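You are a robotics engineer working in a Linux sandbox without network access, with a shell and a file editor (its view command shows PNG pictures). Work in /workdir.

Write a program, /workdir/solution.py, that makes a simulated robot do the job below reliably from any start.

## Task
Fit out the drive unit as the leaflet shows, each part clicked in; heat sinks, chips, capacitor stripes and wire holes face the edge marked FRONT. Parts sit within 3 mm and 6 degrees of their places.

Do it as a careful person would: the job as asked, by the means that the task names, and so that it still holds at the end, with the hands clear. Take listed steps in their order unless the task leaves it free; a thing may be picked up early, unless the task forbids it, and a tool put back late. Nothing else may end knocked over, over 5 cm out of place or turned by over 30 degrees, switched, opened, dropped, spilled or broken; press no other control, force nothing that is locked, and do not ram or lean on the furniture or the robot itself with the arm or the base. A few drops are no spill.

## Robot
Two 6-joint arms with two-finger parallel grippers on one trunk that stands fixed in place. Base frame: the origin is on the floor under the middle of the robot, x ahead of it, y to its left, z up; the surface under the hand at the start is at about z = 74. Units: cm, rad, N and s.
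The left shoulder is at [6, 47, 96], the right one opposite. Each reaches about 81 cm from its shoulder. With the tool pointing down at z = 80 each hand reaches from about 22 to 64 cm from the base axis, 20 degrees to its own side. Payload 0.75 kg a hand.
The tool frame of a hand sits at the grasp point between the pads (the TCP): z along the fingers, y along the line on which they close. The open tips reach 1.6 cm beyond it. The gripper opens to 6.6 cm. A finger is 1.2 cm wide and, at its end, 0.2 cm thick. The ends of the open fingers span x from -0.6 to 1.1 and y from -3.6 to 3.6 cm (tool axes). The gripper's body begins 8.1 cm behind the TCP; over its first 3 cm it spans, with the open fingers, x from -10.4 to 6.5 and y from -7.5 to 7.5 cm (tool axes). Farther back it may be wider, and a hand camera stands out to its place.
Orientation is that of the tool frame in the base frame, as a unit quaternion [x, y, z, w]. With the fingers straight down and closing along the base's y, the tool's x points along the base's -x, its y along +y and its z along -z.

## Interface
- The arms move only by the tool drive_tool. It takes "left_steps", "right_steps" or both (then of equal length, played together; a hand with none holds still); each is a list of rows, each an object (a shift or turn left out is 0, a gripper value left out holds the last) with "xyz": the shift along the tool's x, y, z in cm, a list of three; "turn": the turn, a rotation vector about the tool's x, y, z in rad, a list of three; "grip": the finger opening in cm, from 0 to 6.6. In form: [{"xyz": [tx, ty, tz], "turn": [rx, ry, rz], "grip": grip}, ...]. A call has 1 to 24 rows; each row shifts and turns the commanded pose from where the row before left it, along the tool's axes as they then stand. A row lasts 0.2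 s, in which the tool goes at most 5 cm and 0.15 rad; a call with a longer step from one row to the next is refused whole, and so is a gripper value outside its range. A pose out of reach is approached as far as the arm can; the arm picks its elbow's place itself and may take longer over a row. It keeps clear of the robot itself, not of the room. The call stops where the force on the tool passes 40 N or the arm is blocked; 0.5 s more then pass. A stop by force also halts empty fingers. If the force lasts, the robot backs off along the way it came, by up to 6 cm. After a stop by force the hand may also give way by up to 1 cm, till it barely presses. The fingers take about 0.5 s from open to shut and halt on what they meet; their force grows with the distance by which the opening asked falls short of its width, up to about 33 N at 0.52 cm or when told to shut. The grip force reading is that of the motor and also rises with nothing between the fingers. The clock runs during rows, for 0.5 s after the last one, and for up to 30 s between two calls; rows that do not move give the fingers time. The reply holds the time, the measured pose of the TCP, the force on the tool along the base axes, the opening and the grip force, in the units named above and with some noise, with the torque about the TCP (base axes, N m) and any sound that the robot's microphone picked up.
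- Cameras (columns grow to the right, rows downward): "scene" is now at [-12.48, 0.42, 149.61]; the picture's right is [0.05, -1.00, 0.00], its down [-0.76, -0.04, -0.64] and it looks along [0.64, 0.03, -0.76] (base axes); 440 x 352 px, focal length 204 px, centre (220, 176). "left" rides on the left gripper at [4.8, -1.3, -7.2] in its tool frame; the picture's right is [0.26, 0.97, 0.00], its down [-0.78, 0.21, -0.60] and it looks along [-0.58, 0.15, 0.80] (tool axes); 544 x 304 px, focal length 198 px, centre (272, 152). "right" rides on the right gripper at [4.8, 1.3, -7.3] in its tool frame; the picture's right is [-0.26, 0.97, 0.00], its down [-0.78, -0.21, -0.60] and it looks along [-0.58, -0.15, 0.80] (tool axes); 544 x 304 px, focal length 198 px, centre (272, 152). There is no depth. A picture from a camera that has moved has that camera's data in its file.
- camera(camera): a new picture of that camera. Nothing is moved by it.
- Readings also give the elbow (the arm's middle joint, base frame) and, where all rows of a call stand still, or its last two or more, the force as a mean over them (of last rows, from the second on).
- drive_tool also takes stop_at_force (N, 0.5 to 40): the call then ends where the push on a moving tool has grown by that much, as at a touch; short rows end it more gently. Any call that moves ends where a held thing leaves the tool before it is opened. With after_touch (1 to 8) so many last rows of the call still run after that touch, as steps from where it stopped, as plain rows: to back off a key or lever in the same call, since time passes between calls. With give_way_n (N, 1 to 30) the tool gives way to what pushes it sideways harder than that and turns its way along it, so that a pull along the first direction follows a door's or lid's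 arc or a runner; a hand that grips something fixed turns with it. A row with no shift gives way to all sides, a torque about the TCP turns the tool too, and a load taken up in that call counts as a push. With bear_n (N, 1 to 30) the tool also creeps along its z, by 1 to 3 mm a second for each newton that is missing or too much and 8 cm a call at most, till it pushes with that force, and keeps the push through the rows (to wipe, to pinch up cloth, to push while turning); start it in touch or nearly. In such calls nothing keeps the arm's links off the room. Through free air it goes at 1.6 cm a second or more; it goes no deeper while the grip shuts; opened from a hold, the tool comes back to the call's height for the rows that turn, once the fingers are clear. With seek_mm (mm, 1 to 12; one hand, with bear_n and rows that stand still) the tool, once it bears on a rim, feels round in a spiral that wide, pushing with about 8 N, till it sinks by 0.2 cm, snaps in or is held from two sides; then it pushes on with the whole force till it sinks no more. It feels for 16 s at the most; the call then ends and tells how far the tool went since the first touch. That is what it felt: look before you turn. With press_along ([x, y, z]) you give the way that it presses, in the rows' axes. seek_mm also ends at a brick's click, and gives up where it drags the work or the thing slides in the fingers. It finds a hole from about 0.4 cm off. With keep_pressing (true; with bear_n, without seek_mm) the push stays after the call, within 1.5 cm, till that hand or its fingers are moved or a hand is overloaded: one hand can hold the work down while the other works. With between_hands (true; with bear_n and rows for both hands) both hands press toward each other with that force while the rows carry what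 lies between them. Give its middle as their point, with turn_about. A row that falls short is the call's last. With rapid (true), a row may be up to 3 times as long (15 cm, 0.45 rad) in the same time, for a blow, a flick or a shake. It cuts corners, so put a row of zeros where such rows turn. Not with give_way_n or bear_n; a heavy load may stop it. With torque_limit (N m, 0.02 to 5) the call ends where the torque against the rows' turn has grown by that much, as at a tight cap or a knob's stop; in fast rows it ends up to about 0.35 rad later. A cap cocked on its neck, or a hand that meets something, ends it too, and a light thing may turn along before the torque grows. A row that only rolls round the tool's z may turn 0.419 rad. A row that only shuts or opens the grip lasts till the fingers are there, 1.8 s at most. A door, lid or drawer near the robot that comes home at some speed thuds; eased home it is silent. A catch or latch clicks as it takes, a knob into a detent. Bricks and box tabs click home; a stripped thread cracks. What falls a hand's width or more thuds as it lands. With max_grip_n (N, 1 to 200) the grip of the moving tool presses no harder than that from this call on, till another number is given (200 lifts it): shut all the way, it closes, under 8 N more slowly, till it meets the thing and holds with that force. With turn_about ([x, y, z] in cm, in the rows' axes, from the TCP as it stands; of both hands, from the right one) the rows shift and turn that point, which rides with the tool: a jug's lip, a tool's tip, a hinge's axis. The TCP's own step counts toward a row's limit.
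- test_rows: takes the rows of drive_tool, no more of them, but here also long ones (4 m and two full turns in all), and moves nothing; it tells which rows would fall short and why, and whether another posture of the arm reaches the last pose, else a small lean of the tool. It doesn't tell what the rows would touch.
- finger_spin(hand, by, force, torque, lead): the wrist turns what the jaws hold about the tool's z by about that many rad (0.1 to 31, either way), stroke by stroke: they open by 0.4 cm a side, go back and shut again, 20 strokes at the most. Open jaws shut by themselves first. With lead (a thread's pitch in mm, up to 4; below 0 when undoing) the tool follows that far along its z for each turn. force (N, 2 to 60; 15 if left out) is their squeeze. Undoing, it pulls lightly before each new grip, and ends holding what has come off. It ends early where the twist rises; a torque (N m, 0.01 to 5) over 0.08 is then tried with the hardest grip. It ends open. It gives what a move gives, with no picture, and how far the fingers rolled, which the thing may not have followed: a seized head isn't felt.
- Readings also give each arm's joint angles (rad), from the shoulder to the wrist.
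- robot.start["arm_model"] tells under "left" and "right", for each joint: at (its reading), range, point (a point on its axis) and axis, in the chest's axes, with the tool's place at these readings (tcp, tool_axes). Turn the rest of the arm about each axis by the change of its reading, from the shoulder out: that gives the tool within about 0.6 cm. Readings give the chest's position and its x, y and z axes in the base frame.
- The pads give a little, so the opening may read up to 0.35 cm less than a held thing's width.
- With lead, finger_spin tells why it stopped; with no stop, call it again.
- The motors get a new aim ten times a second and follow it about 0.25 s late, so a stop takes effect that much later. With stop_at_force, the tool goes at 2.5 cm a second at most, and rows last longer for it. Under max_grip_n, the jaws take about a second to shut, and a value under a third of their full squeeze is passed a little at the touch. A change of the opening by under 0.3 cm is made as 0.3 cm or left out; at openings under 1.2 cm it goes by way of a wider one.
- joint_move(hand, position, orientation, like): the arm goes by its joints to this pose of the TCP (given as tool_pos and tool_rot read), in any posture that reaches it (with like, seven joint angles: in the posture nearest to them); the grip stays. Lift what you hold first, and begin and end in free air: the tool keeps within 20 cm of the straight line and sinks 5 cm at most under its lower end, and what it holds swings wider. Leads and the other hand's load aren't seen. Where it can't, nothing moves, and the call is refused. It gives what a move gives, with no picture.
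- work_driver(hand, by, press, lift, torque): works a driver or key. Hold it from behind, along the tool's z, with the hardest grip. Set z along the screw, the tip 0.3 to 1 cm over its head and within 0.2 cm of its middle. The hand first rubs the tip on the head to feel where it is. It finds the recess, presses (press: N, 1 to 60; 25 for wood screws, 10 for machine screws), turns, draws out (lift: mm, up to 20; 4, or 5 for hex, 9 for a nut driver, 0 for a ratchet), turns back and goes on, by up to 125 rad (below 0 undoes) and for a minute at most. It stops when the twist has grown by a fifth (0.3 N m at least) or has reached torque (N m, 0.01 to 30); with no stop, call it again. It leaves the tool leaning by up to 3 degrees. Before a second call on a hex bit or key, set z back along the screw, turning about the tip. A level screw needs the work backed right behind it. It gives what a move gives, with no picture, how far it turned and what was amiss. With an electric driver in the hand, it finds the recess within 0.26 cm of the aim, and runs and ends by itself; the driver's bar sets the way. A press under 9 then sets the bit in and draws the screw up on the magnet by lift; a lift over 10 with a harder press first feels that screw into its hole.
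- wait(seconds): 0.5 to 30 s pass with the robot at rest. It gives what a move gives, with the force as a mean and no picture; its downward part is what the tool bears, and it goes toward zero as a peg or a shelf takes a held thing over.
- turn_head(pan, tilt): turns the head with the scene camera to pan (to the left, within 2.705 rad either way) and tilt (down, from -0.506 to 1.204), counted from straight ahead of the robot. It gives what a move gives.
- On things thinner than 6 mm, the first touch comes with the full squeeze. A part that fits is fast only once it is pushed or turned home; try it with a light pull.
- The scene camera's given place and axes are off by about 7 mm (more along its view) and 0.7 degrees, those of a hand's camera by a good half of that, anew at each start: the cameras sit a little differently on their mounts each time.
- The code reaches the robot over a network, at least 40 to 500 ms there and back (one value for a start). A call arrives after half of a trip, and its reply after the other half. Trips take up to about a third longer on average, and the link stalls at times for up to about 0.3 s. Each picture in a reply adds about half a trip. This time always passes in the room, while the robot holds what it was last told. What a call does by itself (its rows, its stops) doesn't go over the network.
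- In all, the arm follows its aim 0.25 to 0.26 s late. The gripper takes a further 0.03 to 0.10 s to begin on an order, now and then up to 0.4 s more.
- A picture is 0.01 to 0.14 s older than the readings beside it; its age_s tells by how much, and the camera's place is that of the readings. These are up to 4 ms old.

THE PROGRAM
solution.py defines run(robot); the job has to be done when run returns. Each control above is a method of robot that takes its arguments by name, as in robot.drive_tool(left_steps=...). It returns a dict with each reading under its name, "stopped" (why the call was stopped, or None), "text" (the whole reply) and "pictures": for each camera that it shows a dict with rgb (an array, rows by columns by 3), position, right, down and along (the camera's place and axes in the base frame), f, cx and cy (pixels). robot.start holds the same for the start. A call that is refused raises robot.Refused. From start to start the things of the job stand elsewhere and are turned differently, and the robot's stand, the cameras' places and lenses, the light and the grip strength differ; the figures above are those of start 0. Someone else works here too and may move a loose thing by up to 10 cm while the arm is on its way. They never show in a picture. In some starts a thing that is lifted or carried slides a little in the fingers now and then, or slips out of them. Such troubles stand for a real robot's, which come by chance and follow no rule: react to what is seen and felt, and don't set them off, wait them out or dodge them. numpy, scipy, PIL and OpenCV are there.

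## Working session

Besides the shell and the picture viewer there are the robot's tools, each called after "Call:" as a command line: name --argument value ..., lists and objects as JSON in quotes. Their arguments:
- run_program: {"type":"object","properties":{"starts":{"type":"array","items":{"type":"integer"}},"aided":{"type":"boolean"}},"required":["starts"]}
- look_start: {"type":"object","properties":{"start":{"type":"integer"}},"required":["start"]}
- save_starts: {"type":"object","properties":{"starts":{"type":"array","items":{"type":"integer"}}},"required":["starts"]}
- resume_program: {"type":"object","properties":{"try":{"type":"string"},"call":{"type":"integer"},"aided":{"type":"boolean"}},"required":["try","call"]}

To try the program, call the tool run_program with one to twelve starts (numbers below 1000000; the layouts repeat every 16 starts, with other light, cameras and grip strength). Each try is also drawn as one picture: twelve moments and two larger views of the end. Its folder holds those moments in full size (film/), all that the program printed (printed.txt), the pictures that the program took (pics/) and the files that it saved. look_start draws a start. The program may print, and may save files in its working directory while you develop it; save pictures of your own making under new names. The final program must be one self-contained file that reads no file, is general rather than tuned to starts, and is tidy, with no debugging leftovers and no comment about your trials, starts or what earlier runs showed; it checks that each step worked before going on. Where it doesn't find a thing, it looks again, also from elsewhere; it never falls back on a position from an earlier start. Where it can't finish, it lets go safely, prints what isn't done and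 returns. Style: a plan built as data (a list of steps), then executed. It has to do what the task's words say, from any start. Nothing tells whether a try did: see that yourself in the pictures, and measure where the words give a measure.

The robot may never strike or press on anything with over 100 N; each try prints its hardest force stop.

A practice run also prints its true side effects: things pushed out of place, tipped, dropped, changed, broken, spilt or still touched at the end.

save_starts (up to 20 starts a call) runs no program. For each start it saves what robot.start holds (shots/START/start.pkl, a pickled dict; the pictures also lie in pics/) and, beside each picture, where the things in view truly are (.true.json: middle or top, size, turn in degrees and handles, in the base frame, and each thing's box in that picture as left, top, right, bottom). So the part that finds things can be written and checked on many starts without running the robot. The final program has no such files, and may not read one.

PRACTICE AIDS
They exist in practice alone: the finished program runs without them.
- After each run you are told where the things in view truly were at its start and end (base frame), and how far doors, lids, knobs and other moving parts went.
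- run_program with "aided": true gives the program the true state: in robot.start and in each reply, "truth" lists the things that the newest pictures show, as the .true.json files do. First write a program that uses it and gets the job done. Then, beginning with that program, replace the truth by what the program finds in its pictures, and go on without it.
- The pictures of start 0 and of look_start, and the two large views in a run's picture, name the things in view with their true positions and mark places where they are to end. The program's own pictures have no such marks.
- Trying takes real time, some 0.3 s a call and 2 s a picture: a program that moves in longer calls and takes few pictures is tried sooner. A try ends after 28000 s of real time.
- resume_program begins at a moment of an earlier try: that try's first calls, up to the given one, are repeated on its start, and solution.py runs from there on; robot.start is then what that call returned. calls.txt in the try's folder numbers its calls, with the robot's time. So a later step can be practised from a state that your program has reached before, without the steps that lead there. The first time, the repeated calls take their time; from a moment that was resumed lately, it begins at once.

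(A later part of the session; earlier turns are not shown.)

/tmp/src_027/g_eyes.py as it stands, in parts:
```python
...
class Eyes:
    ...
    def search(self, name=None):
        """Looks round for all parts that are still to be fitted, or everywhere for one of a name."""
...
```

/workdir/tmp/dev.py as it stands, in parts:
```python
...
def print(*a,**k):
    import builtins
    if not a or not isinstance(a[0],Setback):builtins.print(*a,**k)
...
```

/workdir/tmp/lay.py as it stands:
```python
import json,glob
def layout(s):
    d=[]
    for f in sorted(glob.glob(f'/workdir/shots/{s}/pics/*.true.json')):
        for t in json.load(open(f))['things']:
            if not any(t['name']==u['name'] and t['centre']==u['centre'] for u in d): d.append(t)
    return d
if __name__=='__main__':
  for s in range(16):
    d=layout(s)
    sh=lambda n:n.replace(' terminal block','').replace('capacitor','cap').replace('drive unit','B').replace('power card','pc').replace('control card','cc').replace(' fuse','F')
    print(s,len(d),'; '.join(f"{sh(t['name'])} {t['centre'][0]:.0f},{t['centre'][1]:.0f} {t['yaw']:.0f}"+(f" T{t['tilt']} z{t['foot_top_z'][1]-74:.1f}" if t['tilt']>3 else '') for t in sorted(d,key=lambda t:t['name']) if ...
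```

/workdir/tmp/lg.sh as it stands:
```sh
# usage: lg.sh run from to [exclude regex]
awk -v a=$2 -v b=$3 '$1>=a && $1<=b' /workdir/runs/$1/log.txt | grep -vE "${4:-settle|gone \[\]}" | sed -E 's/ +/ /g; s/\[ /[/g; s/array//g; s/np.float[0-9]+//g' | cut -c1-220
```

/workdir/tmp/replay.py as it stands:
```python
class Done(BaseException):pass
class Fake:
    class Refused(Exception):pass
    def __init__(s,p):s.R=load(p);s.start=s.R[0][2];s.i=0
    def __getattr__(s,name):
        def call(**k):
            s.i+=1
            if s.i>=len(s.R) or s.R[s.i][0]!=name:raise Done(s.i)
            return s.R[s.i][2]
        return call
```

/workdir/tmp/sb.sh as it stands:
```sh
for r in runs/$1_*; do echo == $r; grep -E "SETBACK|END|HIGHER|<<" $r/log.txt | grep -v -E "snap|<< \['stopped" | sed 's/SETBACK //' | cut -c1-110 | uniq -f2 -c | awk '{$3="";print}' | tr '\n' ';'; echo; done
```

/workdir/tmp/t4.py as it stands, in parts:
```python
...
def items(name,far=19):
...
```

```bash
cd /workdir && cat src/f_body.py && sh tmp/sb.sh 027
```

```text
# ---------------------------------------------------------------- moving

BACK_OFF, LIFT = 5.5, 6.0


class Setback(Exception):
    """Something did not go as meant; the step is taken up again from what is seen then."""


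def eased(length):
    """Fractions of a way that is this many full rows long, starting and ending gently."""
    for count in itertools.count(1):
        speeds = np.minimum(np.minimum(np.arange(1, count + 1), np.arange(count, 0, -1)) / 3, 1)
        if speeds.sum() >= length:
            return np.cumsum(speeds) / speeds.sum()


class Body:
    """The two arms and their moves."""

    def __init__(self, robot, room):
        self.robot, self.room = robot, room
        self.arms = [Arm(name, robot.start) for name in ('left', 'right')]
        self.chance, self.clicks, self.pops = np.random.default_rng(0), 0, []

    def other(self, arm):
        return self.arms[arm is self.arms[0]]

    def note(self, reply):
        for arm in self.arms:
            arm.note(reply)
            if reply['stopped']:
                arm.aim, arm.strain = arm.reading, np.zeros(6)
        self.clicks += 'snap' in reply['text']
        if re.search(r'\bpop\b', reply['text']):
            self.pops.append(min((arm.pose[:3, 3] for arm in self.arms), key=self.room.off_board))
        return reply

    def play(self, arm, rows, **options):
        try:
            return self.note(self.robot.drive_tool(**{f'{arm.name}_steps': rows}, **options))
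        except self.robot.Refused as refusal:
            raise Setback(str(refusal)) from None

    def drive(self, arm, aims, grip=None):
        """Plays commanded poses, one to a row."""
        for first in range(0, len(aims), 24):
            poses = [arm.aim, *aims[first:first + 24]]
            steps = [step_between(a, b).tolist() for a, b in zip(poses, poses[1:])]
            rows = [dict(xyz=step[:3], turn=step[3:]) for step in steps]
            if grip is not None and first == 0:
                rows[0]['grip'] = float(grip)
            reply = self.play(arm, rows)
            if reply['stopped']:
                raise Setback(reply['stopped'])
            if 'out of reach' in reply['text']:
                # A stop makes the commanded pose known again.
                arm.aim = arm.reading
                self.play(arm, [dict(xyz=[0, 0, -0.25])] * 4 + [dict(xyz=[0, 0, 0.25])] * 4, stop_at_force=0.5)
                raise Setback(f'the {arm.name} arm fell short')
            arm.aim = poses[-1]
            for change in np.diff(arm.angles(np.array(poses)), axis=0):
                arm.strain = np.clip(arm.strain + change, -PLAY, PLAY)
        return reply

    def grip(self, arm, gap, rows=1):
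        return self.drive(arm, [arm.aim] * rows, gap)

    def line(self, start, end, speed):
        step = step_between(start, end)
        return [stepped(start, step * t) for t in eased(max(norm(step[:3]) / speed, norm(step[3:]) / 0.1))]

    def swing(self, arm, way):
        """Commanded poses along a way through joint angles."""
        aims = []
        for a, b in zip(way, way[1:]):
            samples = arm.counted(np.linspace(a, b, 9))
            length = 8 * max(max(d / 4.6, r / 0.142) for d, r in map(apart, samples, samples[1:]))
            aims += list(arm.counted(a + eased(length)[:, None] * (b - a)))
        return aims

    def room_for(self, arm, joints, gap, boxes):
        """For each set of joint angles the gaps to the known things, to what may lie about and to the other arm."""
        other, balls = self.other(arm), arm_balls(arm, joints, gap)
        others = arm_balls(other, other.joints, other.gap)
        return np.stack([clearance(boxes, balls), clearance([CLUTTER], balls), gap_between(balls, others)], -1)

    def way_to(self, arm, start, goal, gap):
        """Joint angles to pass through so that the arm stays clear."""
        boxes = self.room.boxes()
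        ends = np.minimum(self.room_for(arm, np.array([start, goal]), gap, boxes), 2.8)

        def shortfall(way):
            joints = np.vstack([np.linspace(a, b, 2 + int(np.abs(b - a) @ (30, 30, 20, 10, 10, 5))) for a, b in zip(way, way[1:])])
            places = arm.links(joints)[2][:, :3, 3]
            wanted = np.minimum(ends + 0.25 * cdist(places, places[[0, -1]])[..., None] - 0.3, 2.8).min(1)
            return (wanted - self.room_for(arm, joints, gap, boxes)).max()

        def raised(joints, by, fold):
            return np.clip(joints + (0, -by - fold, 1.6 * fold, 0, by - 0.6 * fold, 0), LOWEST, HIGHEST)

        ways = [[start, goal]]
        for by, fold in ((0.1, 0), (0.1, 0.2), (0.22, 0), (0.22, 0.35), (0.35, 0.6)):
            a, b = raised(start, by, fold), raised(goal, by, fold)
            ways += [[start, b, goal], [start, a, goal], [start, a, b, goal]]
        for _ in range(25):
            a, b = (raised(j + self.chance.normal(0, 0.2, 6), *self.chance.uniform(0, 0.4, 2)) for j in (start, goal))
            ways.append([start, a, b, goal])
        tried = []
        for way in ways:
            tried.append(shortfall(way))
            if tried[-1] <= 0:
                break
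        if min(tried) > 1.5:
            raise Setback(f'no clear way for the {arm.name} arm')
        return ways[np.argmin(tried)]

    def travel(self, arm, pose, grip=None):
        """Goes through free air to a pose, roughly."""
        start, goal = arm.angles(arm.aim) + arm.errors[:6], arm.joints_for(pose)
        if slack(goal) < -0.1:
            raise Setback(f'out of reach for the {arm.name} arm')
        way = self.way_to(arm, start, goal, arm.gap if grip is None else grip)
        self.drive(arm, self.swing(arm, way), grip)

    def glide(self, arm, pose, speed=1.5, grip=None):
        """Goes straight to a pose, commanding each soft joint as far ahead as it will trail."""
        poses = [arm.reading] + self.line(arm.reading, arm.counted(arm.joints_for(pose)), speed)
        joints = arm.angles(np.array(poses))
        lead, strain, aims = arm.lead, arm.strain, []
        for before, after in zip(joints, joints[1:]):
            change = after - before
            strain = np.clip(strain + np.where(np.abs(change) > 0.001, 12 * change, 0), -PLAY, PLAY)
            aims += [before + lead + strain] * (not aims) + [after + lead + strain]
        return self.drive(arm, list(arm.links(np.array(aims))[2]), grip)

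    def nudge(self, arm, change):
        """Turns joints a little, taking up their play first."""
        strain = np.clip(arm.strain + 8 * change, -PLAY, PLAY)
        return self.turn(arm, change + (strain - arm.strain) * (1, 0.75, 0, 1, 1, 1))

    def turn(self, arm, change, rows=1):
        joints = arm.angles(arm.aim) + np.linspace(0, change, rows + 1)[1:]
        return self.drive(arm, list(arm.links(joints)[2]))

    def relax(self, arm, lead):
        """Stops pushing, given the lead that the arm had in free air."""
        self.turn(arm, arm.angles(arm.reading) + lead - arm.angles(arm.aim), 3)
        arm.strain = np.zeros(6)

    def settle(self, arm, pose, point=TIP, within=(0.1, 0.1, 0.12), moves=8):
        """Brings a point of the hand to where it would be at a pose, or as low as it gets without pushing."""
        lead, free = arm.lead, max(arm.push, 2.5)
        for move in range(moves):
            miss = carry(pose, point) - carry(arm.pose, point)
            off = miss / within / max(1, 0.4 * move)
            LOG('  settle', miss, dstep(arm.pose, pose)[3:])  #D
            if norm(miss / (0.4, 0.4, 0.9)) > 1 or apart(arm.pose, pose)[1] > 2 * DEG:
                self.glide(arm, pose, 1.0)
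            elif norm(off[:2]) > 1 or abs(off[2]) > 1:
                self.nudge(arm, arm.change_for(point, miss if abs(off[2]) > 1 else miss[:2]))
            else:
                break
            above = (carry(arm.pose, point) - carry(pose, point))[2]
            if arm.push > free + 4.5:
                LOG('  touch', arm.push, above)  #D
                self.relax(arm, lead)
                pose = shifted(pose, np.clip(above + 0.08, 0.08, 0.8) * Z)
        if norm((carry(pose, point) - carry(arm.pose, point)) / np.add(within, (0.5, 0.5, 0.9))) > 1:
            raise Setback(f'the {arm.name} hand does not get to its place')

    def press(self, arm, foot, goal, rim, force, beyond=1.0):
        """Steers a point of the hand down past a rim to a place and pushes until it clicks, up to a force and a depth."""
        sink, push = arm.change_for(foot, -Z), -arm.slopes(foot)[2] / STIFFNESS
        lead, spring, clicks = arm.lead, sink[1] / push[1], self.clicks
        load, share, pauses, owed = 0.0, 0.8, 5, -0.5 * arm.strain * (0, 0, 1, 0, 0, 0)
        for _ in range(32):
            miss = goal - carry(arm.pose, foot)
            steering = load < 4 and -miss[2] > rim - 0.35
            step = 0.22 if steering else 0.3 if load < 5 else 0.45
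            if steering and pauses and -miss[2] < rim + 0.45 and norm(miss[:2]) > 0.14:
                step, pauses = 0.04, pauses - 1
            aside = arm.change_for(foot, 0.75 * miss[:2] * steering)
            play = np.clip(arm.strain + 8 * aside, -PLAY, PLAY) - arm.strain
            ahead = step * (share * sink + (1 - share) * spring * push * (load > 1))
            change = aside + play * (1, 0, 0, 0, 0, 0) + owed + ahead
            change[1] = step * sink[1]
            self.turn(arm, change, 2)
            felt, sunk = arm.push - 2, goal[2] - miss[2] - carry(arm.pose, foot)[2]
            gained = max(0.0, min(load + (step - sunk) * spring, felt)) - load
            load, share = load + gained, np.clip(sunk / step, 0.15, 0.9) if step > 0.1 else 0.7
            owed = gained * push + (sunk * sink - ahead) * (not steering)
            LOG('  press', carry(arm.pose, foot) - goal, 'load', load, felt, step)  #D
            held_up = load > 10 and -miss[2] - sunk > rim + 0.15
            if self.clicks > clicks or held_up or load > force or felt > force + 6 or miss[2] + sunk > beyond:
                break
        self.relax(arm, lead)

    def lift(self, arm):
        """Raises a hand, first with a light pull; tells whether what it holds came along."""
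        start, lead = arm.pose, arm.lead
        pull, rest = partial(self.glide, arm, shifted(start, 1.3 * Z)), partial(self.relax, arm, lead)
        for move in (pull, pull, rest) * 2:
            move()
            if arm.pose[2, 3] > start[2, 3] + 0.55:
                self.glide(arm, shifted(start, LIFT * Z))
                return True
        return False

    def viewpoint(self, arm, place, distance=10.0, unlike=()):
        """A clear pose from which the arm's camera sees a place, not along the given lines of sight; or None."""
        away = place - arm.shoulder
        tilts, spins = (a.ravel() * DEG for a in np.meshgrid(np.arange(-15, 76, 15), np.arange(0, 360, 20)))
        rots = rot_z(np.arctan2(away[1], away[0])) @ turns(1, -tilts) @ turns(2, spins) @ DOWN
        poses = poses_of(place - rots @ (0.9 - 0.08 * distance, 0, distance), rots)
        joints = arm.joints_for(poses)
        costs = 3 * tilts ** 2 + 0.4 * np.abs(joints - arm.joints).max(1)
        sights = place - (poses @ arm.mount)[:, :3, 3]
        for sight in unlike:
            costs += 25 * (sights @ sight / norm(sights, axis=1) / norm(sight) - 0.8).clip(0)
        boxes = self.room.boxes()
        for i in np.argsort(costs):
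            if slack(joints[i]) > 0 and self.room_for(arm, joints[i], arm.gap, boxes).min() > 2.4:
                return poses[i]
        return None

    def park(self, arm, grip=None):
        pose = pose_of((33, 46 * arm.side, 97), DOWN)
        if apart(arm.pose, pose)[0] > 5:
            self.travel(arm, pose, grip)


== runs/027_start76
1 196  HIGHER 0.0 -1.86;1 737  END [] cpu 75.74;
== runs/027_start77
1 210  HIGHER 0.0 -1.56;1 263  the relay may have slid;1 714  the 2-way terminal block may have slid;1 793  END [] cpu 78.27;
== runs/027_start78
1 198  HIGHER 0.0 -1.59;1 225  the relay may have slid;1 786  END [] cpu 100.51;
== runs/027_start79
1 236  HIGHER 0.0 -1.74;1 400  the capacitor did not click in;1 733  the fingers missed the 3-way terminal block;1 737  the 3-way terminal block is not where it was;1 890  END [] cpu 99.01;
== runs/027_start80
2 416  the capacitor did not click in;1 910  the 4-way terminal block may have slid;1 941  END [] cpu 98.67;
== runs/027_start81
1 151  the control card may have slid;6 378  the capacitor did not click in;1 986  END [] cpu 103.64;
== runs/027_start82
1 212  HIGHER 0.0 -1.68;1 357  the relay did not click in;1 391  the relay may have slid;1 800  the 2-way terminal block may have slid;1 858  END [] cpu 94.16;
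== runs/027_start83
3 419  the capacitor did not click in;1 966  END [] cpu 116.52;
== runs/027_start84
1 213  HIGHER 0.0 -1.43;1 311  the relay did not click in;2 345  the relay may have slid;1 566  the choke is not where it was;9 570  no grip leads from the choke to its socket;1 1287  END ['choke', 'blue fuse', 'red fuse', 'yellow fuse', '3-way terminal block', '5-way terminal block';
== runs/027_start85
1 231  HIGHER 0.0 -1.53;1 689  the 3-way terminal block is not where it was;1 781  the 2-way terminal block may have slid;1 852  END [] cpu 114.69;
== runs/027_start86
1 227  the control card may have slid;1 266  the relay may have slid;1 878  the 2-way terminal block may have slid;1 969  END [] cpu 106.27;
== runs/027_start89
1 222  HIGHER 0.0 -1.73;1 644  no grip leads from the 5-way terminal block to its socket;1 706  the 2-way terminal block may have slid;1 779  END [] cpu 77.55;
```

```bash
cd /workdir && cat tmp/dev.py tmp/lib.py tmp/c8.py tmp/f3.py; grep -n -E "STEP.*capacitor|STEP.*choke" runs/027_start81/log.txt runs/027_start83/log.txt runs/027_start80/log.txt | cut -c1-150
```

```text
import pickle,time,os
np.set_printoptions(precision=2,suppress=True,linewidth=200)
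class Rec:
    def __init__(s,robot):
        s.r=robot;s.start=robot.start;s.Refused=robot.Refused;s.f=open('rec.pkl','wb');s.n=0;s.last=robot.start;s.seen=list(robot.start.get('truth',[]))
        pickle.dump(('start',{},robot.start),s.f);s.t=0
    def __getattr__(s,name):
        def call(**k):
            r=getattr(s.r,name)(**k);s.n+=1;pickle.dump((name,k,r),s.f);s.f.flush()
            if 'time' in r:s.last=r;s.t=r['time']
            if 'truth' in r:s.truth=r['truth']
            x=[l for l in r.get('text','').split('\n') if l and not l.startswith(('time','left_','right_','chest','head','left joints','right joints','stops so'))]
            if x and name!='camera':LOG('   <<',x)
            return r
        return call
LOGF=None
def LOG(*a):
    global LOGF
    if LOGF is None:LOGF=open('log.txt','w')
    print('%d %.0f'%(REC.n,REC.t),*[round(float(x),2) if isinstance(x,(float,np.floating)) else x for x in a],file=LOGF,flush=True)
def dstep(a,b):
    s=step_between(a,b);s[3:]/=DEG;return s
def overlay(view,shape,pose,S=2,im=None,col=(255,0,255)):
    if im is None: im=cv2.resize((255*(view.rgb/255.)**.75).astype('uint8'),None,fx=S,fy=S,interpolation=cv2.INTER_CUBIC)
    ids=np.r_[0,shape.patch+1][draw(carry(pose,shape.quads),view.f*S,view.cx*S,view.cy*S,view.width*S,view.height*S)[0]]
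    e=(ids!=np.roll(ids,1,0))|(ids!=np.roll(ids,1,1)); im[e]=im[e]*.5+np.array(col)*.5
    return im
def SAVE(name,im):
    os.makedirs('dbg',exist_ok=True);cv2.imwrite(f'dbg/{REC.n:04d}_{name}.jpg',im[...,::-1],[1,88])
def tname(n):
    for a,b in(('two',2),('three',3),('four',4),('five',5)):n=n.replace(a,str(b))
    return n
def gname(G,i=...):
    P=G.poses[i];return 'close%s along%s tip%s'%(P[:3,1].round(1)+0,P[:3,2].round(2)+0,carry(P,TIP).round(1)+0)
def print(*a,**k):
    import builtins
    if not a or not isinstance(a[0],Setback):builtins.print(*a,**k)
def record(robot):
    global REC,TRIES
    TRIES=10
    REC=Rec(robot);return REC
def truly(step,arm):
    if 'truth' not in REC.start:return ''
    REC.camera(camera=arm.name)
    T=getattr(REC,'truth',[]);b=[t for t in T if t['name']=='drive unit']
    if not b:return ''
    S=inverse(pose_of((*b[0]['centre'][:2],74),rot_z(b[0]['yaw']*DEG))@seat_of(step))
    return [('true',carry(S,t['centre'])-t['size'][2]/2*Z,(t['yaw']-b[0]['yaw']+45)%90-45,t['tilt']) for t in T if tname(t['name'])==step.part and norm(carry(S,t['centre'])[:2])<2]
def freeze(o):
    if isinstance(o,Part):return ('Part',{k:freeze(v) for k,v in o.__dict__.items() if k not in('kind','shape','rivals')},[None if r is o else (r.name,r.pose,r.info,r.score) for r in o.rivals])
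    if isinstance(o,(Box,Step)):return (type(o).__name__,tuple(o))
    if isinstance(o,(list,tuple)):return ('list' if isinstance(o,list) else 'tuple',[freeze(x) for x in o])
    return ('raw',o)
SNAPF=None
def SNAP(eyes):
    global SNAPF
    if SNAPF is None:SNAPF=open('snap.pkl','wb')
    b=eyes.body
    pickle.dump((REC.n,[{k:freeze(v) for k,v in o.__dict__.items() if k not in('body','robot','room','arms')} for o in (eyes,b,b.room,*b.arms)]),SNAPF);SNAPF.flush()
import os;os.environ["OMP_NUM_THREADS"]=os.environ["OPENBLAS_NUM_THREADS"]="1"
import sys,glob,pickle,time,json,os
sys.path.insert(0,'/workdir/tmp')
for _f in sorted(glob.glob('/workdir/src/[a-z]_*.py')): exec(compile(open(_f).read(),_f,'exec'))
exec(open('/workdir/tmp/dev.py').read())
from mont import mont
from lay import layout
def survey(s):
    d=pickle.load(open(f'/workdir/runs/010_start{s}/survey.pkl','rb'));V=[]
    for x in d['views']:
        v=View.__new__(View);v.__dict__.update(x);v.free=v.free.astype('f');V.append(v)
    return d['board'],d['tray'],V
SUR=(96,98,99,101,102,107,108,109,110,111)
def load(p):
    f=open(p if p.endswith('.pkl') else f'/workdir/runs/{p}/rec.pkl','rb');o=[]
    while True:
        try:o.append(pickle.load(f))
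        except (EOFError,pickle.UnpicklingError):return o
def jac(a,q):
    return np.array([np.r_[(a.links(q+d)[2][:3,3]-a.links(q)[2][:3,3]),vector_of(a.links(q+d)[2][:3,:3]@a.links(q)[2][:3,:3].T)] for d in 1e-5*np.eye(6)]).T/1e-5
def thaw(t):
    if t[0]=='Part':
        d={k:thaw(v) for k,v in t[1].items()};p=Part(d['name'],d['pose'],d['info']);p.__dict__.update(d)
        for r in t[2]:
            q=p
            if r:q=Part(*r[:3]);q.score=r[3]
            p.rivals.append(q)
        return p
    if t[0] in('Box','Step'):return globals()[t[0]](*t[1])
    if t[0] in('list','tuple'):return (list if t[0]=='list' else tuple)(thaw(x) for x in t[1])
    return t[1]
exec(open('/workdir/tmp/replay.py').read())
_C={}
def runof(run):
    if run not in _C:_C.clear();_C[run]=(Fake(run),dict(load(f'/workdir/runs/{run}/snap.pkl')))
    return _C[run]
class _N:n=0;t=0;truth=[]
def restore(run,call):
    """state just before camera call number `call`"""
    global REC
    fake,S=runof(run);fake.i=call-1;F=Fitter(fake);REC=_N();REC.n=call;REC.truth=fake.R[call][2].get('truth',[])
    for o,d in zip((F.eyes,F.body,F.room,*F.body.arms),S[call-1]):o.__dict__.update({k:thaw(v) for k,v in d.items()})
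    F.arm=F.body.arms[fake.R[call][1]['camera']=='right']
    return F
def quiet(show=False):
    global LOG,SAVE,SNAP
    SAVE=SNAP=lambda *a:None
    LOG=(lambda *a:print(*[round(float(x),2) if isinstance(x,(float,np.floating)) else x for x in a])) if show else SAVE
exec(open('/workdir/tmp/lib.py').read())
quiet()
run,name=sys.argv[1],sys.argv[3]
for n in map(int,sys.argv[2].split(',')):
    F=restore(run,n);step=[s for s in PLAN if s.part==name and s not in F.room.filled][0];pl=Planner(F.body,step);g=pl.grips
    for part in [p for p in F.room.parts if p.name==name]:
      print(n,part.middle,part.sunk,part.pose[:3,:3].T.ravel(),[(p.name,p.middle) for p in F.room.parts if norm(p.middle-part.middle)<8 and p is not part])
      for a in F.body.arms:
        for sk in (0,-18,18,-36,36):
            c=pl.picking(part,a,part.turned(sk*DEG)[None],g)[0]
            if not np.isfinite(c).any():continue
            print(' ',a.name,sk,'pickable',np.isfinite(c).sum(),[round(float((c+pl.finishing(a,k)).min()),1) for k in range(4)])
            for ax in range(3):
                m=np.flatnonzero((np.abs(g.poses[:,ax,1])>0.9)&np.isfinite(c));t=(c+pl.finishing(a,2))[m]
                if len(m) and not sk:i=m[t.argmin()];print('     ',gname(g,i),'pick %.1f own %.1f total %.1f'%(c[i],g.costs[i],t.min()))
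    print([(a.name,round(float(pl.finishing(a,0).min()),1)) for a in F.body.arms],F.room.leaflet[0].pose[:3,3])
import re,glob,sys,numpy as np
rim={'card':.9,'relay':1.3,'capacitor':.75,'choke':.6,'fuse':1.2,'block':.8}
rows=[]
for f in sorted(sum([glob.glob(f'runs/{r}_*/log.txt') for r in sys.argv[1:]],[])):
    P=[]
    for l in open(f):
        if ' over ' in l:P=[]
        m=re.search(r'press \[(.*?)\] load (\S+)',l)
        if m:P.append([*map(float,m[1].split()),float(m[2])])
        m=re.search(r'SEEN (.*?) (True|False).*lean (\S+)',l)
        if m and P:
            P=np.array(P);r=rim[m[1].split()[-1]]
            hi=P[P[:,3]>9]
            z=(hi[:,2].max()-r) if len(hi) else -9
            rows.append((m[2],z))
            if z>-.2 and 'start67' not in f or m[2]=='False' and 'start67' not in f and 'control' not in m[1]:print(f[5:-8],l.split()[0],m[1],m[2],'z-rim at >9N %.2f'%z,'end %.2f'%(P[-1,2]-r),'lean',m[3])
            P=[]
print(len(rows),sum(r[0]=='True' for r in rows))
runs/027_start81/log.txt:341:284 416 STEP Step(part='capacitor', x=4.5, y=2.4) cpu 31.83
runs/027_start81/log.txt:376:316 464 STEP Step(part='capacitor', x=10.3, y=2.4) cpu 33.81
runs/027_start81/log.txt:702:636 912 STEP Step(part='choke', x=4.5, y=-2.4) cpu 68.26
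runs/027_start81/log.txt:736:665 955 STEP Step(part='choke', x=10.3, y=-2.4) cpu 69.67
runs/027_start83/log.txt:369:317 460 STEP Step(part='capacitor', x=4.5, y=2.4) cpu 31.32
runs/027_start83/log.txt:410:355 508 STEP Step(part='capacitor', x=10.3, y=2.4) cpu 33.28
runs/027_start83/log.txt:636:582 822 STEP Step(part='choke', x=4.5, y=-2.4) cpu 56.36
runs/027_start83/log.txt:680:624 878 STEP Step(part='choke', x=10.3, y=-2.4) cpu 57.91
runs/027_start80/log.txt:424:348 557 STEP Step(part='capacitor', x=4.5, y=2.4) cpu 35.11
runs/027_start80/log.txt:459:379 605 STEP Step(part='capacitor', x=10.3, y=2.4) cpu 36.75
runs/027_start80/log.txt:588:500 804 STEP Step(part='choke', x=4.5, y=-2.4) cpu 52.66
runs/027_start80/log.txt:623:532 853 STEP Step(part='choke', x=10.3, y=-2.4) cpu 53.98
```

```bash
cd /workdir && sh tmp/lg.sh 027_start81 316 636 'settle|gone \[\]|press|hold|cost' | cut -c1-260
```

```text
316 464 STEP Step(part='capacitor', x=10.3, y=2.4) cpu 33.81
316 464 plan 1 4.17 pick 0.07 skew 0.0 right close[-1. 0. 0.] along[0. -0.13 -0.99] tip[0. -0.1 2.1]
318 470 wanted ('capacitor', 0.9, 2.6, ([0.13, -0.03, -0.11, -0.15, -0.66, 0.35]), 1)
328 482 shut 2.38 2.49 [0.01 0.04 0.1 -0.24 -0.04 0.42]
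331 485 move 1 4.1 2
343 506 plan 0 1.53 pick 0.51 skew 0.0 right close[-0.9 0.5 0. ] along[0.25 0.43 -0.87] tip[0.1 0.2 2.2]
345 508 board 0.43 0.73 [-0.05 0.08 0.02 0.03 0.02 -0.03]
345 508 wanted ('capacitor', 0.87, 3.5, ([0.13, 0.19, -0.08, 0.7 , -0.88, 0.91]), 1)
348 514 shut 2.35 2.49 [0. -0.01 0.02 0.3 0.1 0.27]
351 518 move 0 1.11 0
353 521 board 0.76 1.83 [0. 0.11 0.01 0.2 0.18 -0.11]
355 524 board 0.76 4.67 [-0.11 0.02 0.14 -0.17 0.25 -0.28]
356 526 over [0.01 -0.05 1.53 0.31 -0.34 0.15]
375 545 SEEN capacitor False [0.01 0.09 0.55 0.32 0.32 -0.55] lean 30.32 [('true', ([-0.18, -0.43, 0.8 ]), -3.0, 4)]
378 550 SETBACK the capacitor did not click in
382 556 INSPECTED [-0.14 -0.21 0.1 -3.54 1.93 -0.65]
382 556 move 0 3.11 0
384 563 board 0.74 3.32 [-0.05 -0.01 0.02 0.33 0.28 0.12]
386 566 board 0.76 2.95 [-0.08 0.03 0.12 -0.07 0.26 -0.14]
387 568 over [0.13 0. 1.66 0.03 -0.13 0.04]
407 589 SEEN capacitor False [0.01 0.03 0.6 0.08 0.27 -0.48] lean 33.58 [('true', ([-0.08, -0.43, 0.8 ]), -2.0, 4)]
410 594 SETBACK the capacitor did not click in
414 600 INSPECTED [-0.08 -0.19 0.07 -3.4 1.03 -0.32]
414 600 move 1 5.19 0
416 607 board 0.75 6.26 [-0.04 0. 0.01 0.28 0.46 0.23]
418 610 board 0.73 2.34 [-0.07 0.04 0.1 -0.11 0.24 -0.15]
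420 613 over [0.04 -0.02 1.61 0.06 -0.25 0.6 ]
439 632 SEEN capacitor False [-0.08 -0.1 0.67 -0.06 0.19 0.19] lean 36.24 [('true', ([-0.19, -0.53, 0.8 ]), -1.0, 3)]
442 637 SETBACK the capacitor did not click in
446 643 INSPECTED [-0.07 -0.15 0.04 -2.34 0.66 -0.3 ]
446 643 move 1 5.99 3
458 665 plan 0 2.66 pick 0.28 skew 0.0 right close[0.9 -0.5 0. ] along[0.25 0.43 -0.87] tip[0.1 0.2 2.2]
461 672 board 0.57 0.94 [-0.05 -0.03 0.01 -0.09 -0.09 -0.07]
461 672 wanted ('capacitor', 0.89, 2.7, ([-0.11, -0.09, 0.02, -0.09, 0.26, -0.02]), 1)
465 679 shut 2.35 2.49 [-0.02 -0.04 -0.06 -0.26 -0.04 0.23]
468 682 move 0 1.75 0
470 686 board 0.74 14.0 [0. 0.12 -0.05 0.9 -0.08 -0.26]
472 689 board 0.68 5.33 [0.07 0.11 0.02 0.3 0.15 0.26]
473 690 over [-0.06 -0.03 1.55 0.89 -0.34 -0.78]
495 713 SEEN capacitor False [0.15 0.23 0.54 1.36 -0.72 -0.95] lean 24.66 [('true', ([0.13, -0.24, 0.8 ]), -1.0, 5)]
498 718 SETBACK the capacitor did not click in
502 724 INSPECTED [-0.11 -0.23 0.11 -3.13 1.01 0.34]
502 724 move 0 3.26 0
504 732 board 0.73 11.09 [0.01 0.07 -0.06 0.71 -0.04 -0.25]
506 734 board 0.69 3.12 [0.04 0.1 0.03 0.18 0.06 0.16]
507 736 over [0.05 0.02 1.51 0.04 0.12 -0.22]
527 757 SEEN capacitor False [0.06 0.22 0.46 0.15 -0.01 0.15] lean 23.43 [('true', ([0.03, -0.24, 0.7 ]), 0.0, 10)]
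530 762 SETBACK the capacitor did not click in
534 768 INSPECTED [-0.17 -0.36 0.11 -5.8 2.57 0.34]
534 768 move 1 4.6 0
536 776 board 0.72 13.46 [-0.04 0.09 -0.08 0.7 0.04 -0.42]
538 778 board 0.73 3.07 [-0.05 0.02 0.04 0.04 0.27 0.3 ]
539 780 over [-0.06 -0. 1.43 -0.29 0.08 -0.17]
566 809 SEEN capacitor False [0.24 0.62 -0.26 0.79 -0.99 0.08] lean 28.73 [('true', ([0.25, 0.15, 0.3 ]), 3.0, 18)]
569 814 SETBACK the capacitor did not click in
573 820 INSPECTED [-0.36 -0.72 0.52 -16.96 10.32 3.36]
573 820 move 1 6.12 4
586 842 plan 0 2.6 pick 0.28 skew 0.0 right close[0.3 -1. 0. ] along[0.48 0.13 -0.87] tip[0.2 0.1 2.2]
588 844 wanted ('capacitor', 0.88, 2.8, ([0.05, -0.11, -0.04, -0.1 , 0.1 , 0.58]), 1)
591 850 shut 2.35 2.49 [-0.15 0.17 0. 0.28 0.11 -0.09]
594 853 move 1 5.36 5
605 868 plan 0 3.05 pick 0.43 skew 0.0 right close[0.3 -1. 0. ] along[0.59 0.16 -0.79] tip[0.3 0.1 2.2]
607 870 board 0.58 2.3 [-0.06 0.02 0.04 -0.06 -0.29 0.16]
607 870 wanted ('capacitor', 0.89, 2.6, ([-0.4 , -0.08, -0.03, -0.2 , 0.53, -0.84]), 1)
610 876 shut 2.35 2.49 [-0.11 -0.06 0.05 -0.11 -0.08 0.16]
613 879 move 0 2.82 0
616 889 board 0.77 6.49 [-0. 0.05 -0.02 0.52 0.13 0.45]
618 892 board 0.75 8.63 [-0.03 0.08 -0.08 0.52 -0.3 0.4 ]
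619 894 over [0.01 0.02 1.53 0.05 0.11 0.07]
632 908 << ['heard: snap']
634 909 SEEN capacitor True [-0. -0.08 0. -0.3 0.2 0.64] lean 39.66 [('true', ([0.03, -0.24, 0.1 ]), 2.0, 1)]
636 912 STEP Step(part='choke', x=4.5, y=-2.4) cpu 68.26
636 912 plan 0 0.39 pick 0.07 skew 0.0 right close[0. 1. 0.] along[-0.13 0. -0.99] tip[-0.1 0. 1.3]
```

```bash
cd /workdir && (sh tmp/lg.sh 027_start83 355 582 'settle|gone \[\]|press|hold|cost|board'; sh tmp/lg.sh 027_start80 379 500 'settle|gone \[\]|press|hold|cost|board') | cut -c1-260
```

```text
355 508 STEP Step(part='capacitor', x=10.3, y=2.4) cpu 33.28
355 508 plan 1 7.41 pick 0.18 skew 0.0 right close[0. 1. 0.] along[-0.26 0. -0.97] tip[-0.1 0. 2.1]
358 515 wanted ('capacitor', 0.94, 2.9, ([-0.08, -0.48, -0.14, 0.04, 0.06, 1.06]), 1)
363 522 shut 2.35 2.49 [-0.13 0.03 0.14 -0.19 0.42 -0.27]
367 527 move 1 7.22 10
378 544 plan 1 4.63 pick 0.28 skew 0.0 left close[-0.3 -1. 0. ] along[0.48 -0.13 -0.87] tip[0.2 -0.1 2.2]
381 553 wanted ('capacitor', 0.97, 2.4, ([-0.13, 0.04, -0.05, 0.27, -0.62, -1.58]), 1)
385 559 shut 2.35 2.49 [-0.07 0. -0.03 -0.4 0.22 -0.24]
388 563 move 1 4.03 0
395 578 over [-0.02 0. 1.59 -0.05 -0.51 -0.8 ]
416 599 SEEN capacitor False [-0.03 0.02 0.51 0.33 -0.68 -0.77] lean 27.49 [('true', ([-0.23, -0.19, 0.8 ]), 1.0, 7)]
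419 604 SETBACK the capacitor did not click in
424 612 INSPECTED [-0.33 0.15 0.18 2.44 6.29 0.36]
424 612 move 1 7.98 40
437 633 plan 1 5.16 pick 0.51 skew 0.0 left close[0.3 1. 0. ] along[0.48 -0.13 -0.87] tip[0.2 -0.1 2.2]
440 641 tray 0.98 [0.48 -0.42 0.1 0.25 -1.18 -0.49]
440 641 wanted ('capacitor', 0.83, 3.1, ([-0.05, -0.01, -0.18, 0.26, -0.11, -2.15]), 1)
447 650 shut 2.35 2.49 [0.09 0.07 -0.04 0.22 -0.14 0.33]
450 653 move 1 4.68 0
460 666 over [0.1 0.06 2.05 -0.02 0.08 0.92]
484 690 SEEN capacitor False [0.03 0.04 0.52 0.3 -0.16 0.29] lean 30.33 [('true', ([-0.24, -0.09, 0.8 ]), -1.0, 6)]
486 694 SETBACK the capacitor did not click in
490 699 INSPECTED [-0.25 0.08 0.18 2. 5.47 0.37]
490 699 move 2 9.54 40
502 718 plan 1 6.64 pick 0.28 skew 0.0 left close[-0.3 -1. 0. ] along[0.48 -0.13 -0.87] tip[0.2 -0.1 2.2]
505 726 tray 0.88 [0.18 -0.09 0.16 -0.31 -0.01 0.59]
505 726 wanted ('capacitor', 0.97, 2.3, ([-0.16, 0.08, -0.1 , 0.56, -0.37, -2.65]), 1)
513 735 shut 2.35 2.49 [-0.1 -0.07 0.15 -0.08 0.29 0.39]
516 739 move 1 5.83 0
521 748 over [0.11 -0.02 1.77 -0.08 -0.12 -0.24]
543 770 SEEN capacitor False [-0.01 -0. 0.54 0.2 -0.04 -0.22] lean 27.41 [('true', ([-0.23, -0.19, 0.8 ]), 0.0, 5)]
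546 774 SETBACK the capacitor did not click in
551 783 INSPECTED [-0.18 0.12 0.13 1.58 3.03 -0.28]
551 783 move 1 8.2 0
559 799 over [0.14 -0.03 2.03 -0.03 -0.26 0.48]
578 818 << ['heard: snap']
580 819 SEEN capacitor True [0.08 0.04 -0.12 0.36 0.22 -0.28] lean 29.85 [('true', ([-0.03, -0.18, 0.1 ]), 0.0, 0)]
582 822 STEP Step(part='choke', x=4.5, y=-2.4) cpu 56.36
582 822 plan 0 1.63 pick 0.34 skew 0.0 right close[0.7 -0.7 0. ] along[-0.27 -0.27 -0.92] tip[-0.1 -0.1 1.3]
379 605 STEP Step(part='capacitor', x=10.3, y=2.4) cpu 36.75
379 605 plan 0 1.3 pick 0.17 skew 0.0 right close[0. -1. 0.] along[0.38 0. -0.92] tip[0.2 0. 2.1]
382 615 wanted ('capacitor', 0.96, 3.2, ([-0.38, 0.4 , -0.24, -0.08, 0.15, -0.22]), 1)
385 620 shut 2.36 2.49 [-0.07 -0.1 0.05 -0.03 -0.05 -0.04]
388 624 move 0 1.13 0
393 634 over [-0.02 0.04 1.45 0.09 -0.04 -0.01]
414 658 SEEN capacitor False [-0.08 -0.01 0.56 0.24 0.52 -0.63] lean 17.14 [('true', ([-0.2 , -0.15, 0.9 ]), 0.0, 8)]
416 662 SETBACK the capacitor did not click in
420 668 INSPECTED [-0.04 -0.06 0.34 -0.55 2.07 1.01]
420 668 move 0 2.52 0
425 680 over [-0.11 0.08 1.59 0.1 0.19 0.08]
448 706 SEEN capacitor False [-0.54 0.04 -0.88 1.1 1.05 -0.25] lean 15.12 [('true', ([-0.77, -0.29, 0.8 ]), 0.0, 0)]
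450 710 SETBACK the capacitor did not click in
454 716 INSPECTED [-0.23 0.01 1.6 -1.28 -1.17 1.53]
466 745 plan 0 0.8 pick 0.47 skew 0.0 left close[-1. 0. 0.] along[0. 0. -1.] tip[0. 0. 2.1]
469 753 wanted ('capacitor', 0.91, 2.4, ([-0.37, 0.39, -0.52, 1.51, -14.42, -10.61]), 1)
469 753 plan 0 0.48 pick 0.21 skew 0.0 left close[0.5 0.9 0. ] along[-0.11 0.07 -0.99] tip[-0.1 0. 2.1]
471 758 wanted ('capacitor', 0.91, 2.4, ([0.04, -0.06, -0.25, 0.32, 0.59, 0.44]), 1)
475 766 shut 2.36 2.49 [0.1 -0.27 -0.07 -0.28 -0.11 -0.13]
478 769 move 0 0.17 0
484 785 over [-0.08 0.01 1.58 0.25 0.14 0.05]
496 800 << ['heard: snap']
498 801 SEEN capacitor True [-0.04 0.07 -0.07 0.49 0.14 0.14] lean 7.31 [('true', ([-0.06, -0.32, 0.1 ]), 0.0, 0)]
500 804 STEP Step(part='choke', x=4.5, y=-2.4) cpu 52.66
500 804 plan 0 1.12 pick 0.1 skew 0.0 right close[0. 1. 0.] along[-0.26 0. -0.97] tip[-0.1 0. 1.3]
```

```bash
cd /workdir && cat > tmp/k1.py <<'E'
import re,glob,sys,numpy as np,collections
np.set_printoptions(precision=2,suppress=True,linewidth=200)
D=collections.defaultdict(list)
for f in sorted(sum([glob.glob(f'runs/{r}_*/log.txt') for r in sys.argv[1:]],[])):
    for l in open(f):
        m=re.search(r"STEP Step\(part='(.*?)', x=(.*?), y=(.*?)\)",l)
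        if m:st=m.groups()
        m=re.search(r"SEEN (.*?) (True|False) \[(.*?)\] lean (\S+) \[\('true', array\(\[(.*?)\]\), (?:np.float64\()?([-\d.]+)\)?, (\d+)",l)
        if m:D[st,m[2]].append([*map(float,m[3].split()),*map(float,m[5].split(',')),float(m[6]),float(m[7]),float(m[4])])
for k,v in D.items():
    v=np.array(v);print(k,len(v),'seen',np.median(v[:,:3],0),v[:,:2].std(0),'true',np.median(v[:,6:9],0),v[:,6:9].std(0),'tilt',v[:,10].max())
E
python3 tmp/k1.py 022 027; cat src/b_things.py
```

```text
(('power card', '-10.0', '7.2'), 'True') 24 seen [ 0.01  0.05 -0.01] [0.04 0.06] true [ 0.01 -0.68  0.1 ] [0.05 0.09 0.05] tilt 3.0
(('power card', '-3.4', '7.2'), 'True') 24 seen [ 0.01  0.04 -0.01] [0.06 0.05] true [ 0.  -0.7  0.1] [0.05 0.07 0.05] tilt 2.0
(('power card', '3.2', '7.2'), 'True') 24 seen [ 0.04  0.01 -0.04] [0.06 0.04] true [ 0.  -0.7  0.1] [0.07 0.07 0.05] tilt 3.0
(('control card', '10.1', '7.2'), 'True') 24 seen [ 0.04 -0.01  0.14] [0.08 0.06] true [ 0.   -0.33  0.1 ] [0.06 0.07 0.04] tilt 2.0
(('relay', '-11.0', '2.2'), 'True') 24 seen [ 0.   -0.01 -0.01] [0.03 0.04] true [ 0.  -0.2  0. ] [0.03 0.07 0.03] tilt 2.0
(('relay', '-6.2', '2.2'), 'True') 24 seen [-0.01 -0.01  0.  ] [0.03 0.05] true [ 0.  -0.2  0. ] [0.05 0.08 0.05] tilt 2.0
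(('relay', '-1.4', '2.2'), 'True') 24 seen [0.01 0.02 0.02] [0.03 0.04] true [ 0.  -0.2  0. ] [0.04 0.04 0.06] tilt 2.0
(('capacitor', '4.5', '2.4'), 'True') 24 seen [-0.01  0.02 -0.04] [0.04 0.05] true [ 0.  -0.2  0.1] [0.03 0.05 0.  ] tilt 1.0
(('capacitor', '10.3', '2.4'), 'True') 23 seen [ 0.01  0.   -0.08] [0.05 0.05] true [ 0.   -0.24  0.1 ] [0.04 0.07 0.  ] tilt 3.0
(('choke', '4.5', '-2.4'), 'True') 23 seen [ 0.01 -0.01  0.03] [0.04 0.04] true [-0.01 -0.2   0.1 ] [0.06 0.05 0.  ] tilt 1.0
(('choke', '10.3', '-2.4'), 'True') 22 seen [0.01 0.   0.08] [0.05 0.04] true [ 0.   -0.23  0.1 ] [0.05 0.07 0.  ] tilt 2.0
(('blue fuse', '-11.0', '-2.5'), 'True') 22 seen [-0.01  0.02 -0.03] [0.06 0.04] true [-0.01 -0.2   0.05] [0.05 0.06 0.  ] tilt 3.0
(('red fuse', '-6.2', '-2.5'), 'True') 22 seen [ 0.    0.   -0.03] [0.07 0.04] true [ 0.   -0.2   0.05] [0.05 0.04 0.  ] tilt 3.0
(('yellow fuse', '-1.4', '-2.5'), 'True') 22 seen [0.06 0.   0.03] [0.06 0.06] true [ 0.   -0.2   0.05] [0.06 0.04 0.  ] tilt 3.0
(('3-way terminal block', '-10.8', '-7.2'), 'True') 22 seen [-0.03  0.01  0.04] [0.07 0.04] true [-0.01 -0.2   0.1 ] [0.05 0.05 0.  ] tilt 2.0
(('control card', '10.1', '7.2'), 'False') 13 seen [0.08 0.03 0.6 ] [0.06 0.05] true [ 0.   -0.38  0.5 ] [0.09 0.06 0.19] tilt 5.0
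(('capacitor', '10.3', '2.4'), 'False') 21 seen [0.03 0.09 0.67] [0.15 0.17] true [-0.04 -0.15  0.9 ] [0.2  0.2  0.26] tilt 18.0
(('3-way terminal block', '-10.8', '-7.2'), 'False') 1 seen [-0.15  0.06  0.15] [0. 0.] true [ 0.01 -0.05  0.3 ] [0. 0. 0.] tilt 1.0
(('choke', '4.5', '-2.4'), 'False') 1 seen [-0.04 -0.11  0.36] [0. 0.] true [-0.1 -0.3  0.5] [0. 0. 0.] tilt 2.0
(('5-way terminal block', '-4.0', '-7.2'), 'True') 4 seen [0.01 0.03 0.  ] [0.03 0.04] true [ 0.  -0.2  0.1] [0.05 0.05 0.  ] tilt 1.0
(('capacitor', '4.5', '2.4'), 'False') 1 seen [-0.14 -0.58 -0.19] [0. 0.] true [-0.1 -0.4  0.6] [0. 0. 0.] tilt 17.0
(('relay', '-1.4', '2.2'), 'False') 1 seen [-0.13 -0.29  0.88] [0. 0.] true [ 0.2 -0.2  1.2] [0. 0. 0.] tilt 11.0
(('relay', '-6.2', '2.2'), 'False') 1 seen [-0.07  0.01  0.96] [0. 0.] true [-0.01 -0.27  0.7 ] [0. 0. 0.] tilt 2.0
(('2-way terminal block', '2.5', '-7.2'), 'True') 1 seen [ 0.04 -0.01  0.01] [0. 0.] true [-0.02 -0.22  0.1 ] [0. 0. 0.] tilt 1.0
def front_face(x, y, width, bottom, top):
    return np.array([[-.5, 0, bottom], [.5, 0, bottom], [.5, 0, top], [-.5, 0, top]]) * (width, 0, 1) + (x, y, 0)


def card_shape(length, paint):
    shape = Shape()
    shape.box(0, 0, (length, 0.24), 1.0, 5.2, paint)
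    shape.box(0, 0, (length - 1.4, 0.24), 0, 1.0, paint)
    if paint == 'tan':
        shape.box(0, -0.245, (4.2, 0.25), 1.9, 5.0, 'fin', 'white')
        for x in np.linspace(-2.03, 2.03, 9):
            shape.box(x, -0.745, (0.16, 0.75), 1.9, 5.0, 'fin', 'white')
    else:
        shape.box(-1.25, -0.26, (2.05, 0.28), 2.25, 4.3, 'black')
        shape.box(1.5, -0.26, (1.9, 0.28), 3.3, 4.3, 'black')
    return shape.done(0.012)


def relay_shape():
    shape = Shape()
    shape.box(0, 0, (1.8, 2.8), 0.6, 3.6, 'orange')
    for x, y in itertools.product((-0.46, 0.46), (-0.92, 0.92)):
        shape.box(x, y, (0.5, 0.1), 0, 0.6, 'steel')
    return shape.done()


def capacitor_shape():
    shape = Shape()
    rings = (1.23, 0), (1.23, 3.86), (1.12, 3.98), (0.98, 3.98)
    loops = np.array([np.roll(circle(0, 0, radius, z, 16), 5, 0) for radius, z in rings])
    # The first two faces are the stripe.
    loops[:, 0], loops[:, 2] = loops[:, 0] @ rot_z(2.3 * DEG), loops[:, 2] @ rot_z(-2.3 * DEG)
    loops[:2, :3, :2] *= 1.028
    for lower, upper, paint, share in zip(loops, loops[1:], ('sleeve', 'black', 'black'), (2, 4, 16)):
        shape.band(lower, upper, paint, share)
    shape.paints[0] = 'steel'
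    shape.cap(loops[-1], 'steel')
    shape.cap(loops[0][::-1], 'black')
    shape.box(0, -0.84, (0.95, 0.7), 3.9, 4.0, 'steel', 'white')
    return shape.done()


def stripe_hidden(cameras):
    """How poorly, from 0 to 1, cameras at these places in a capacitor's frame see which way round it is."""
    facing = -cameras[..., 1] / norm(cameras[..., :2], axis=-1)
    steep = (cameras[..., 2] - 4) / norm(cameras - 4 * Z, axis=-1)
    return np.clip(2.5 * np.minimum(0.7 - facing, 0.75 - steep), 0, 1)


def choke_shape():
    shape = Shape()
    shape.box(0, 0, (2.8, 2.8), 0, 0.88, 'black')
    loops = [circle(0, 0, radius, z) for radius, z in ((1.25, 0.88), (1.25, 2.09), (0.52, 2.14))]
    shape.band(*loops[:2], 'copper', 2, 0.7)
    shape.band(*loops[1:], 'copper', 4)
    shape.cap(loops[2], 'hole')
    wire = np.array([[(x, -0.07, z), (x, 0.07, z)] for x, z in ((1.31, 0.88), (1.31, 2.15), (0.52, 2.2))])
    for lower, upper, dim in zip(wire, wire[1:], (0.4, 0.7)):
        for angles in np.split(0.046 + np.arange(24) * np.pi / 12, 8):
            shape.add([np.vstack([lower, upper[::-1]]) @ rot_z(-angle) for angle in angles], 'copper', dim)
    return shape.done()


def fuse_shape(paint):
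    shape = Shape()
    shape.box(0, 0, (2.9, 0.86), 1.2, 3.3, paint)
    for x in (-0.83, 0.83):
        shape.box(x, 0, (0.85, 0.2), 0, 1.2, 'steel')
    for x in (-0.26, 0.26):
        shape.band(oblong(x, 0, (0.42, 0.62), 3.31), oblong(x, 0, (0.18, 0.42), 3.31), 'hole' if paint == 'yellow' else 'white', 4)
    return shape.done(0.02)


def block_shape(ways):
    shape = Shape()
    shape.box(0, 0, (0.76 * ways + 0.2, 1.8), 0, 2.58, 'green')
    for x in (np.arange(ways) - (ways - 1) / 2) * 0.76:
        shape.cap(circle(x, 0.26, 0.23, 2.6, 8), 'steel')
        shape.add([front_face(x, -0.91, 0.46, 1.3, 2.05)], 'hole')
    return shape.done()


def tray_shape():
    shape = Shape()
    shape.box(0, 0, (21.2, 21.6), 0, 1.3, 'black')
    for side in (-1, 1):
        shape.box(11.25 * side, 0, (1.3, 21.6), 0, 0.4, 'black')
        for y in (-10.2, 10.2):
            shape.cap(circle(11.2 * side, y, 0.35, 0.55, 8), 'steel')
    return shape.done()


def leaflet_shape():
    shape = Shape()
    shape.add([[(0, 21, 0), (0, -21, 0), (13.2, -21, 26.5), (13.2, 21, 26.5)]], 'white')
    return shape.done()


def finger_loops(gap, side):
    """Sections through a finger in the tool's frame, from its tip back."""
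    z = np.array([1.6, -1.0, -2.4, -3.2, -4.0, -4.6, -5.2, -5.7, -6.2, -6.8, -9.0])
    near = [0.735, 1.305, 1.604, 1.778, 1.918, 2.617, 2.746, 2.507, 1.951, 2.091, 1.082]
    far = -0.215 - 0.333 * (1.6 - z)
    inner, outer = -0.014 + 0.089 * (1.6 - z), np.minimum(0.134 + 0.403 * (1.6 - z), 2.465)
    return [oblong((a + b) / 2, side * (gap + c + d) / 2, (a - b, d - c), h)
            for a, b, c, d, h in zip(near, far, inner, outer, z)]


def hand_shape(gap, sections=11, part=None, hold=None):
    """The fingers, from their tips back to a section, with what they hold."""
    shape = Shape()
    for side in (1, -1):
        loops = finger_loops(gap, side)[:sections]
        for upper, lower in zip(loops, loops[1:]):
            shape.band(lower, upper, 'black')
        shape.cap(loops[0], 'black')
    if part:
        shape.join(part.shape, hold)
    return shape.done()


# ---------------------------------------------------------------- the job

TABLE, PCB, FLOOR, SLOT_FLOOR = 74.0, 2.4, 2.6, 0.4
TIP, PADS = np.array([0.26, 0, 1.6]), np.array([0.26, 0, 1.1])
TRAY, LEAFLET = tray_shape(), leaflet_shape()
SLOTS = [('power card', -7, 8.6), ('power card', 0, 8.6), ('power card', 7, 8.6), ('control card', 3, 3.1)]
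Socket = namedtuple('Socket', 'outer inner top paint contacts')
Kind = namedtuple('Kind', 'sort shape paint turns socket')
Step = namedtuple('Step', 'part x y')

KINDS = {
    'power card': Kind('card', card_shape(5.4, 'tan'), 'tan', 1, Socket((4.95, 1.2), (4.32, 0.54), 3.5, 'black', 0)),
    'control card': Kind('card', card_shape(6.2, 'navy'), 'navy', 1, Socket((5.78, 1.2), (5.1, 0.54), 3.5, 'white', 0)),
    'relay': Kind('relay', relay_shape(), 'orange', 2, Socket((2.33, 3.32), (2.0, 3.0), 3.9, 'black', 0.45)),
    'capacitor': Kind('capacitor', capacitor_shape(), 'sleeve', 1, Socket((3.04, 3.04), (2.62, 2.62), 3.35, 'black', 0.62)),
    'choke': Kind('choke', choke_shape(), 'copper', 4, Socket((3.4, 3.4), (2.94, 2.94), 3.2, 'white', 0.7))}
for colour in ('blue', 'red', 'yellow'):
    KINDS[f'{colour} fuse'] = Kind('fuse', fuse_shape(colour), colour, 2, Socket((3.34, 1.14), (2.74, 0.52), 3.8, 'black', 0))
for count in (2, 3, 4, 5):
    KINDS[f'{count}-way terminal block'] = Kind('block', block_shape(count), 'green', 1, Socket(
        (0.76 * count + 0.74, 2.34), (0.76 * count + 0.4, 2.0), 3.4, 'leaf', 0.19 * count + 0.05))

# The leaflet's steps. Places are in the board's frame: x to the right seen from FRONT, y to the back.
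PLAN = [
    Step('power card', -10.0, 7.2), Step('power card', -3.4, 7.2), Step('power card', 3.2, 7.2),
    Step('control card', 10.1, 7.2),
    Step('relay', -11.0, 2.2), Step('relay', -6.2, 2.2), Step('relay', -1.4, 2.2),
    Step('capacitor', 4.5, 2.4), Step('capacitor', 10.3, 2.4),
    Step('choke', 4.5, -2.4), Step('choke', 10.3, -2.4),
    Step('blue fuse', -11.0, -2.5), Step('red fuse', -6.2, -2.5), Step('yellow fuse', -1.4, -2.5),
    Step('3-way terminal block', -10.8, -7.2), Step('5-way terminal block', -4.0, -7.2),
    Step('2-way terminal block', 2.5, -7.2), Step('4-way terminal block', 9.0, -7.2)]


def twins_of(kind):
    """The turns after which a part is the same as before."""
    return np.array([pose_of(rot=rot_z(2 * np.pi * i / kind.turns)) for i in range(kind.turns)])


def seat_of(step):
    return pose_of((step.x, step.y, FLOOR))


@lru_cache(None)
def board_shape(filled=()):
    """The drive unit with the parts of these steps in it."""
    shape = Shape()
    loops = [oblong(0, 0, size, z) for size, z in (
        ((27.7, 19.2), 1.0), ((27.7, 19.2), PCB - 0.2), ((27.56, 19.08), PCB - 0.2), ((27.56, 19.08), PCB))]
    for lower, upper, paint in zip(loops, loops[1:], ('fin', 'steel', 'leaf')):
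        shape.band(lower, upper, paint)
    shape.cap(loops[-1], 'pcb')
    for x, y in itertools.product((-13.2, 0, 13.2), (-9.0, 9.0)):
        shape.band(circle(x, y, 0.29, PCB + 0.03, 8), circle(x, y, 0.1, PCB + 0.03, 8), 'steel', 8)
    for step in PLAN:
        kind, (_, x, y) = KINDS[step.part], step
        outer, inner, top, paint, contacts = kind.socket
        if kind.sort == 'capacitor':
            shape.well(circle(x, y, outer[0] / 2, PCB), circle(x, y, inner[0] / 2, FLOOR - 0.04), top, paint, 4)
            shape.box(x, y - 1.69, (0.96, 0.79), PCB, 3.44, 'white')
        else:
            shape.well(oblong(x, y, outer, PCB), oblong(x, y, inner, FLOOR - 0.04), top, paint)
        if contacts:
            shape.add([oblong(x + side * contacts, y, (0.33, 0.83), FLOOR - 0.02) for side in (-1, 1)], 'gold')
        if step in filled:
            shape.join(kind.shape, seat_of(step))
    return shape.done()
```

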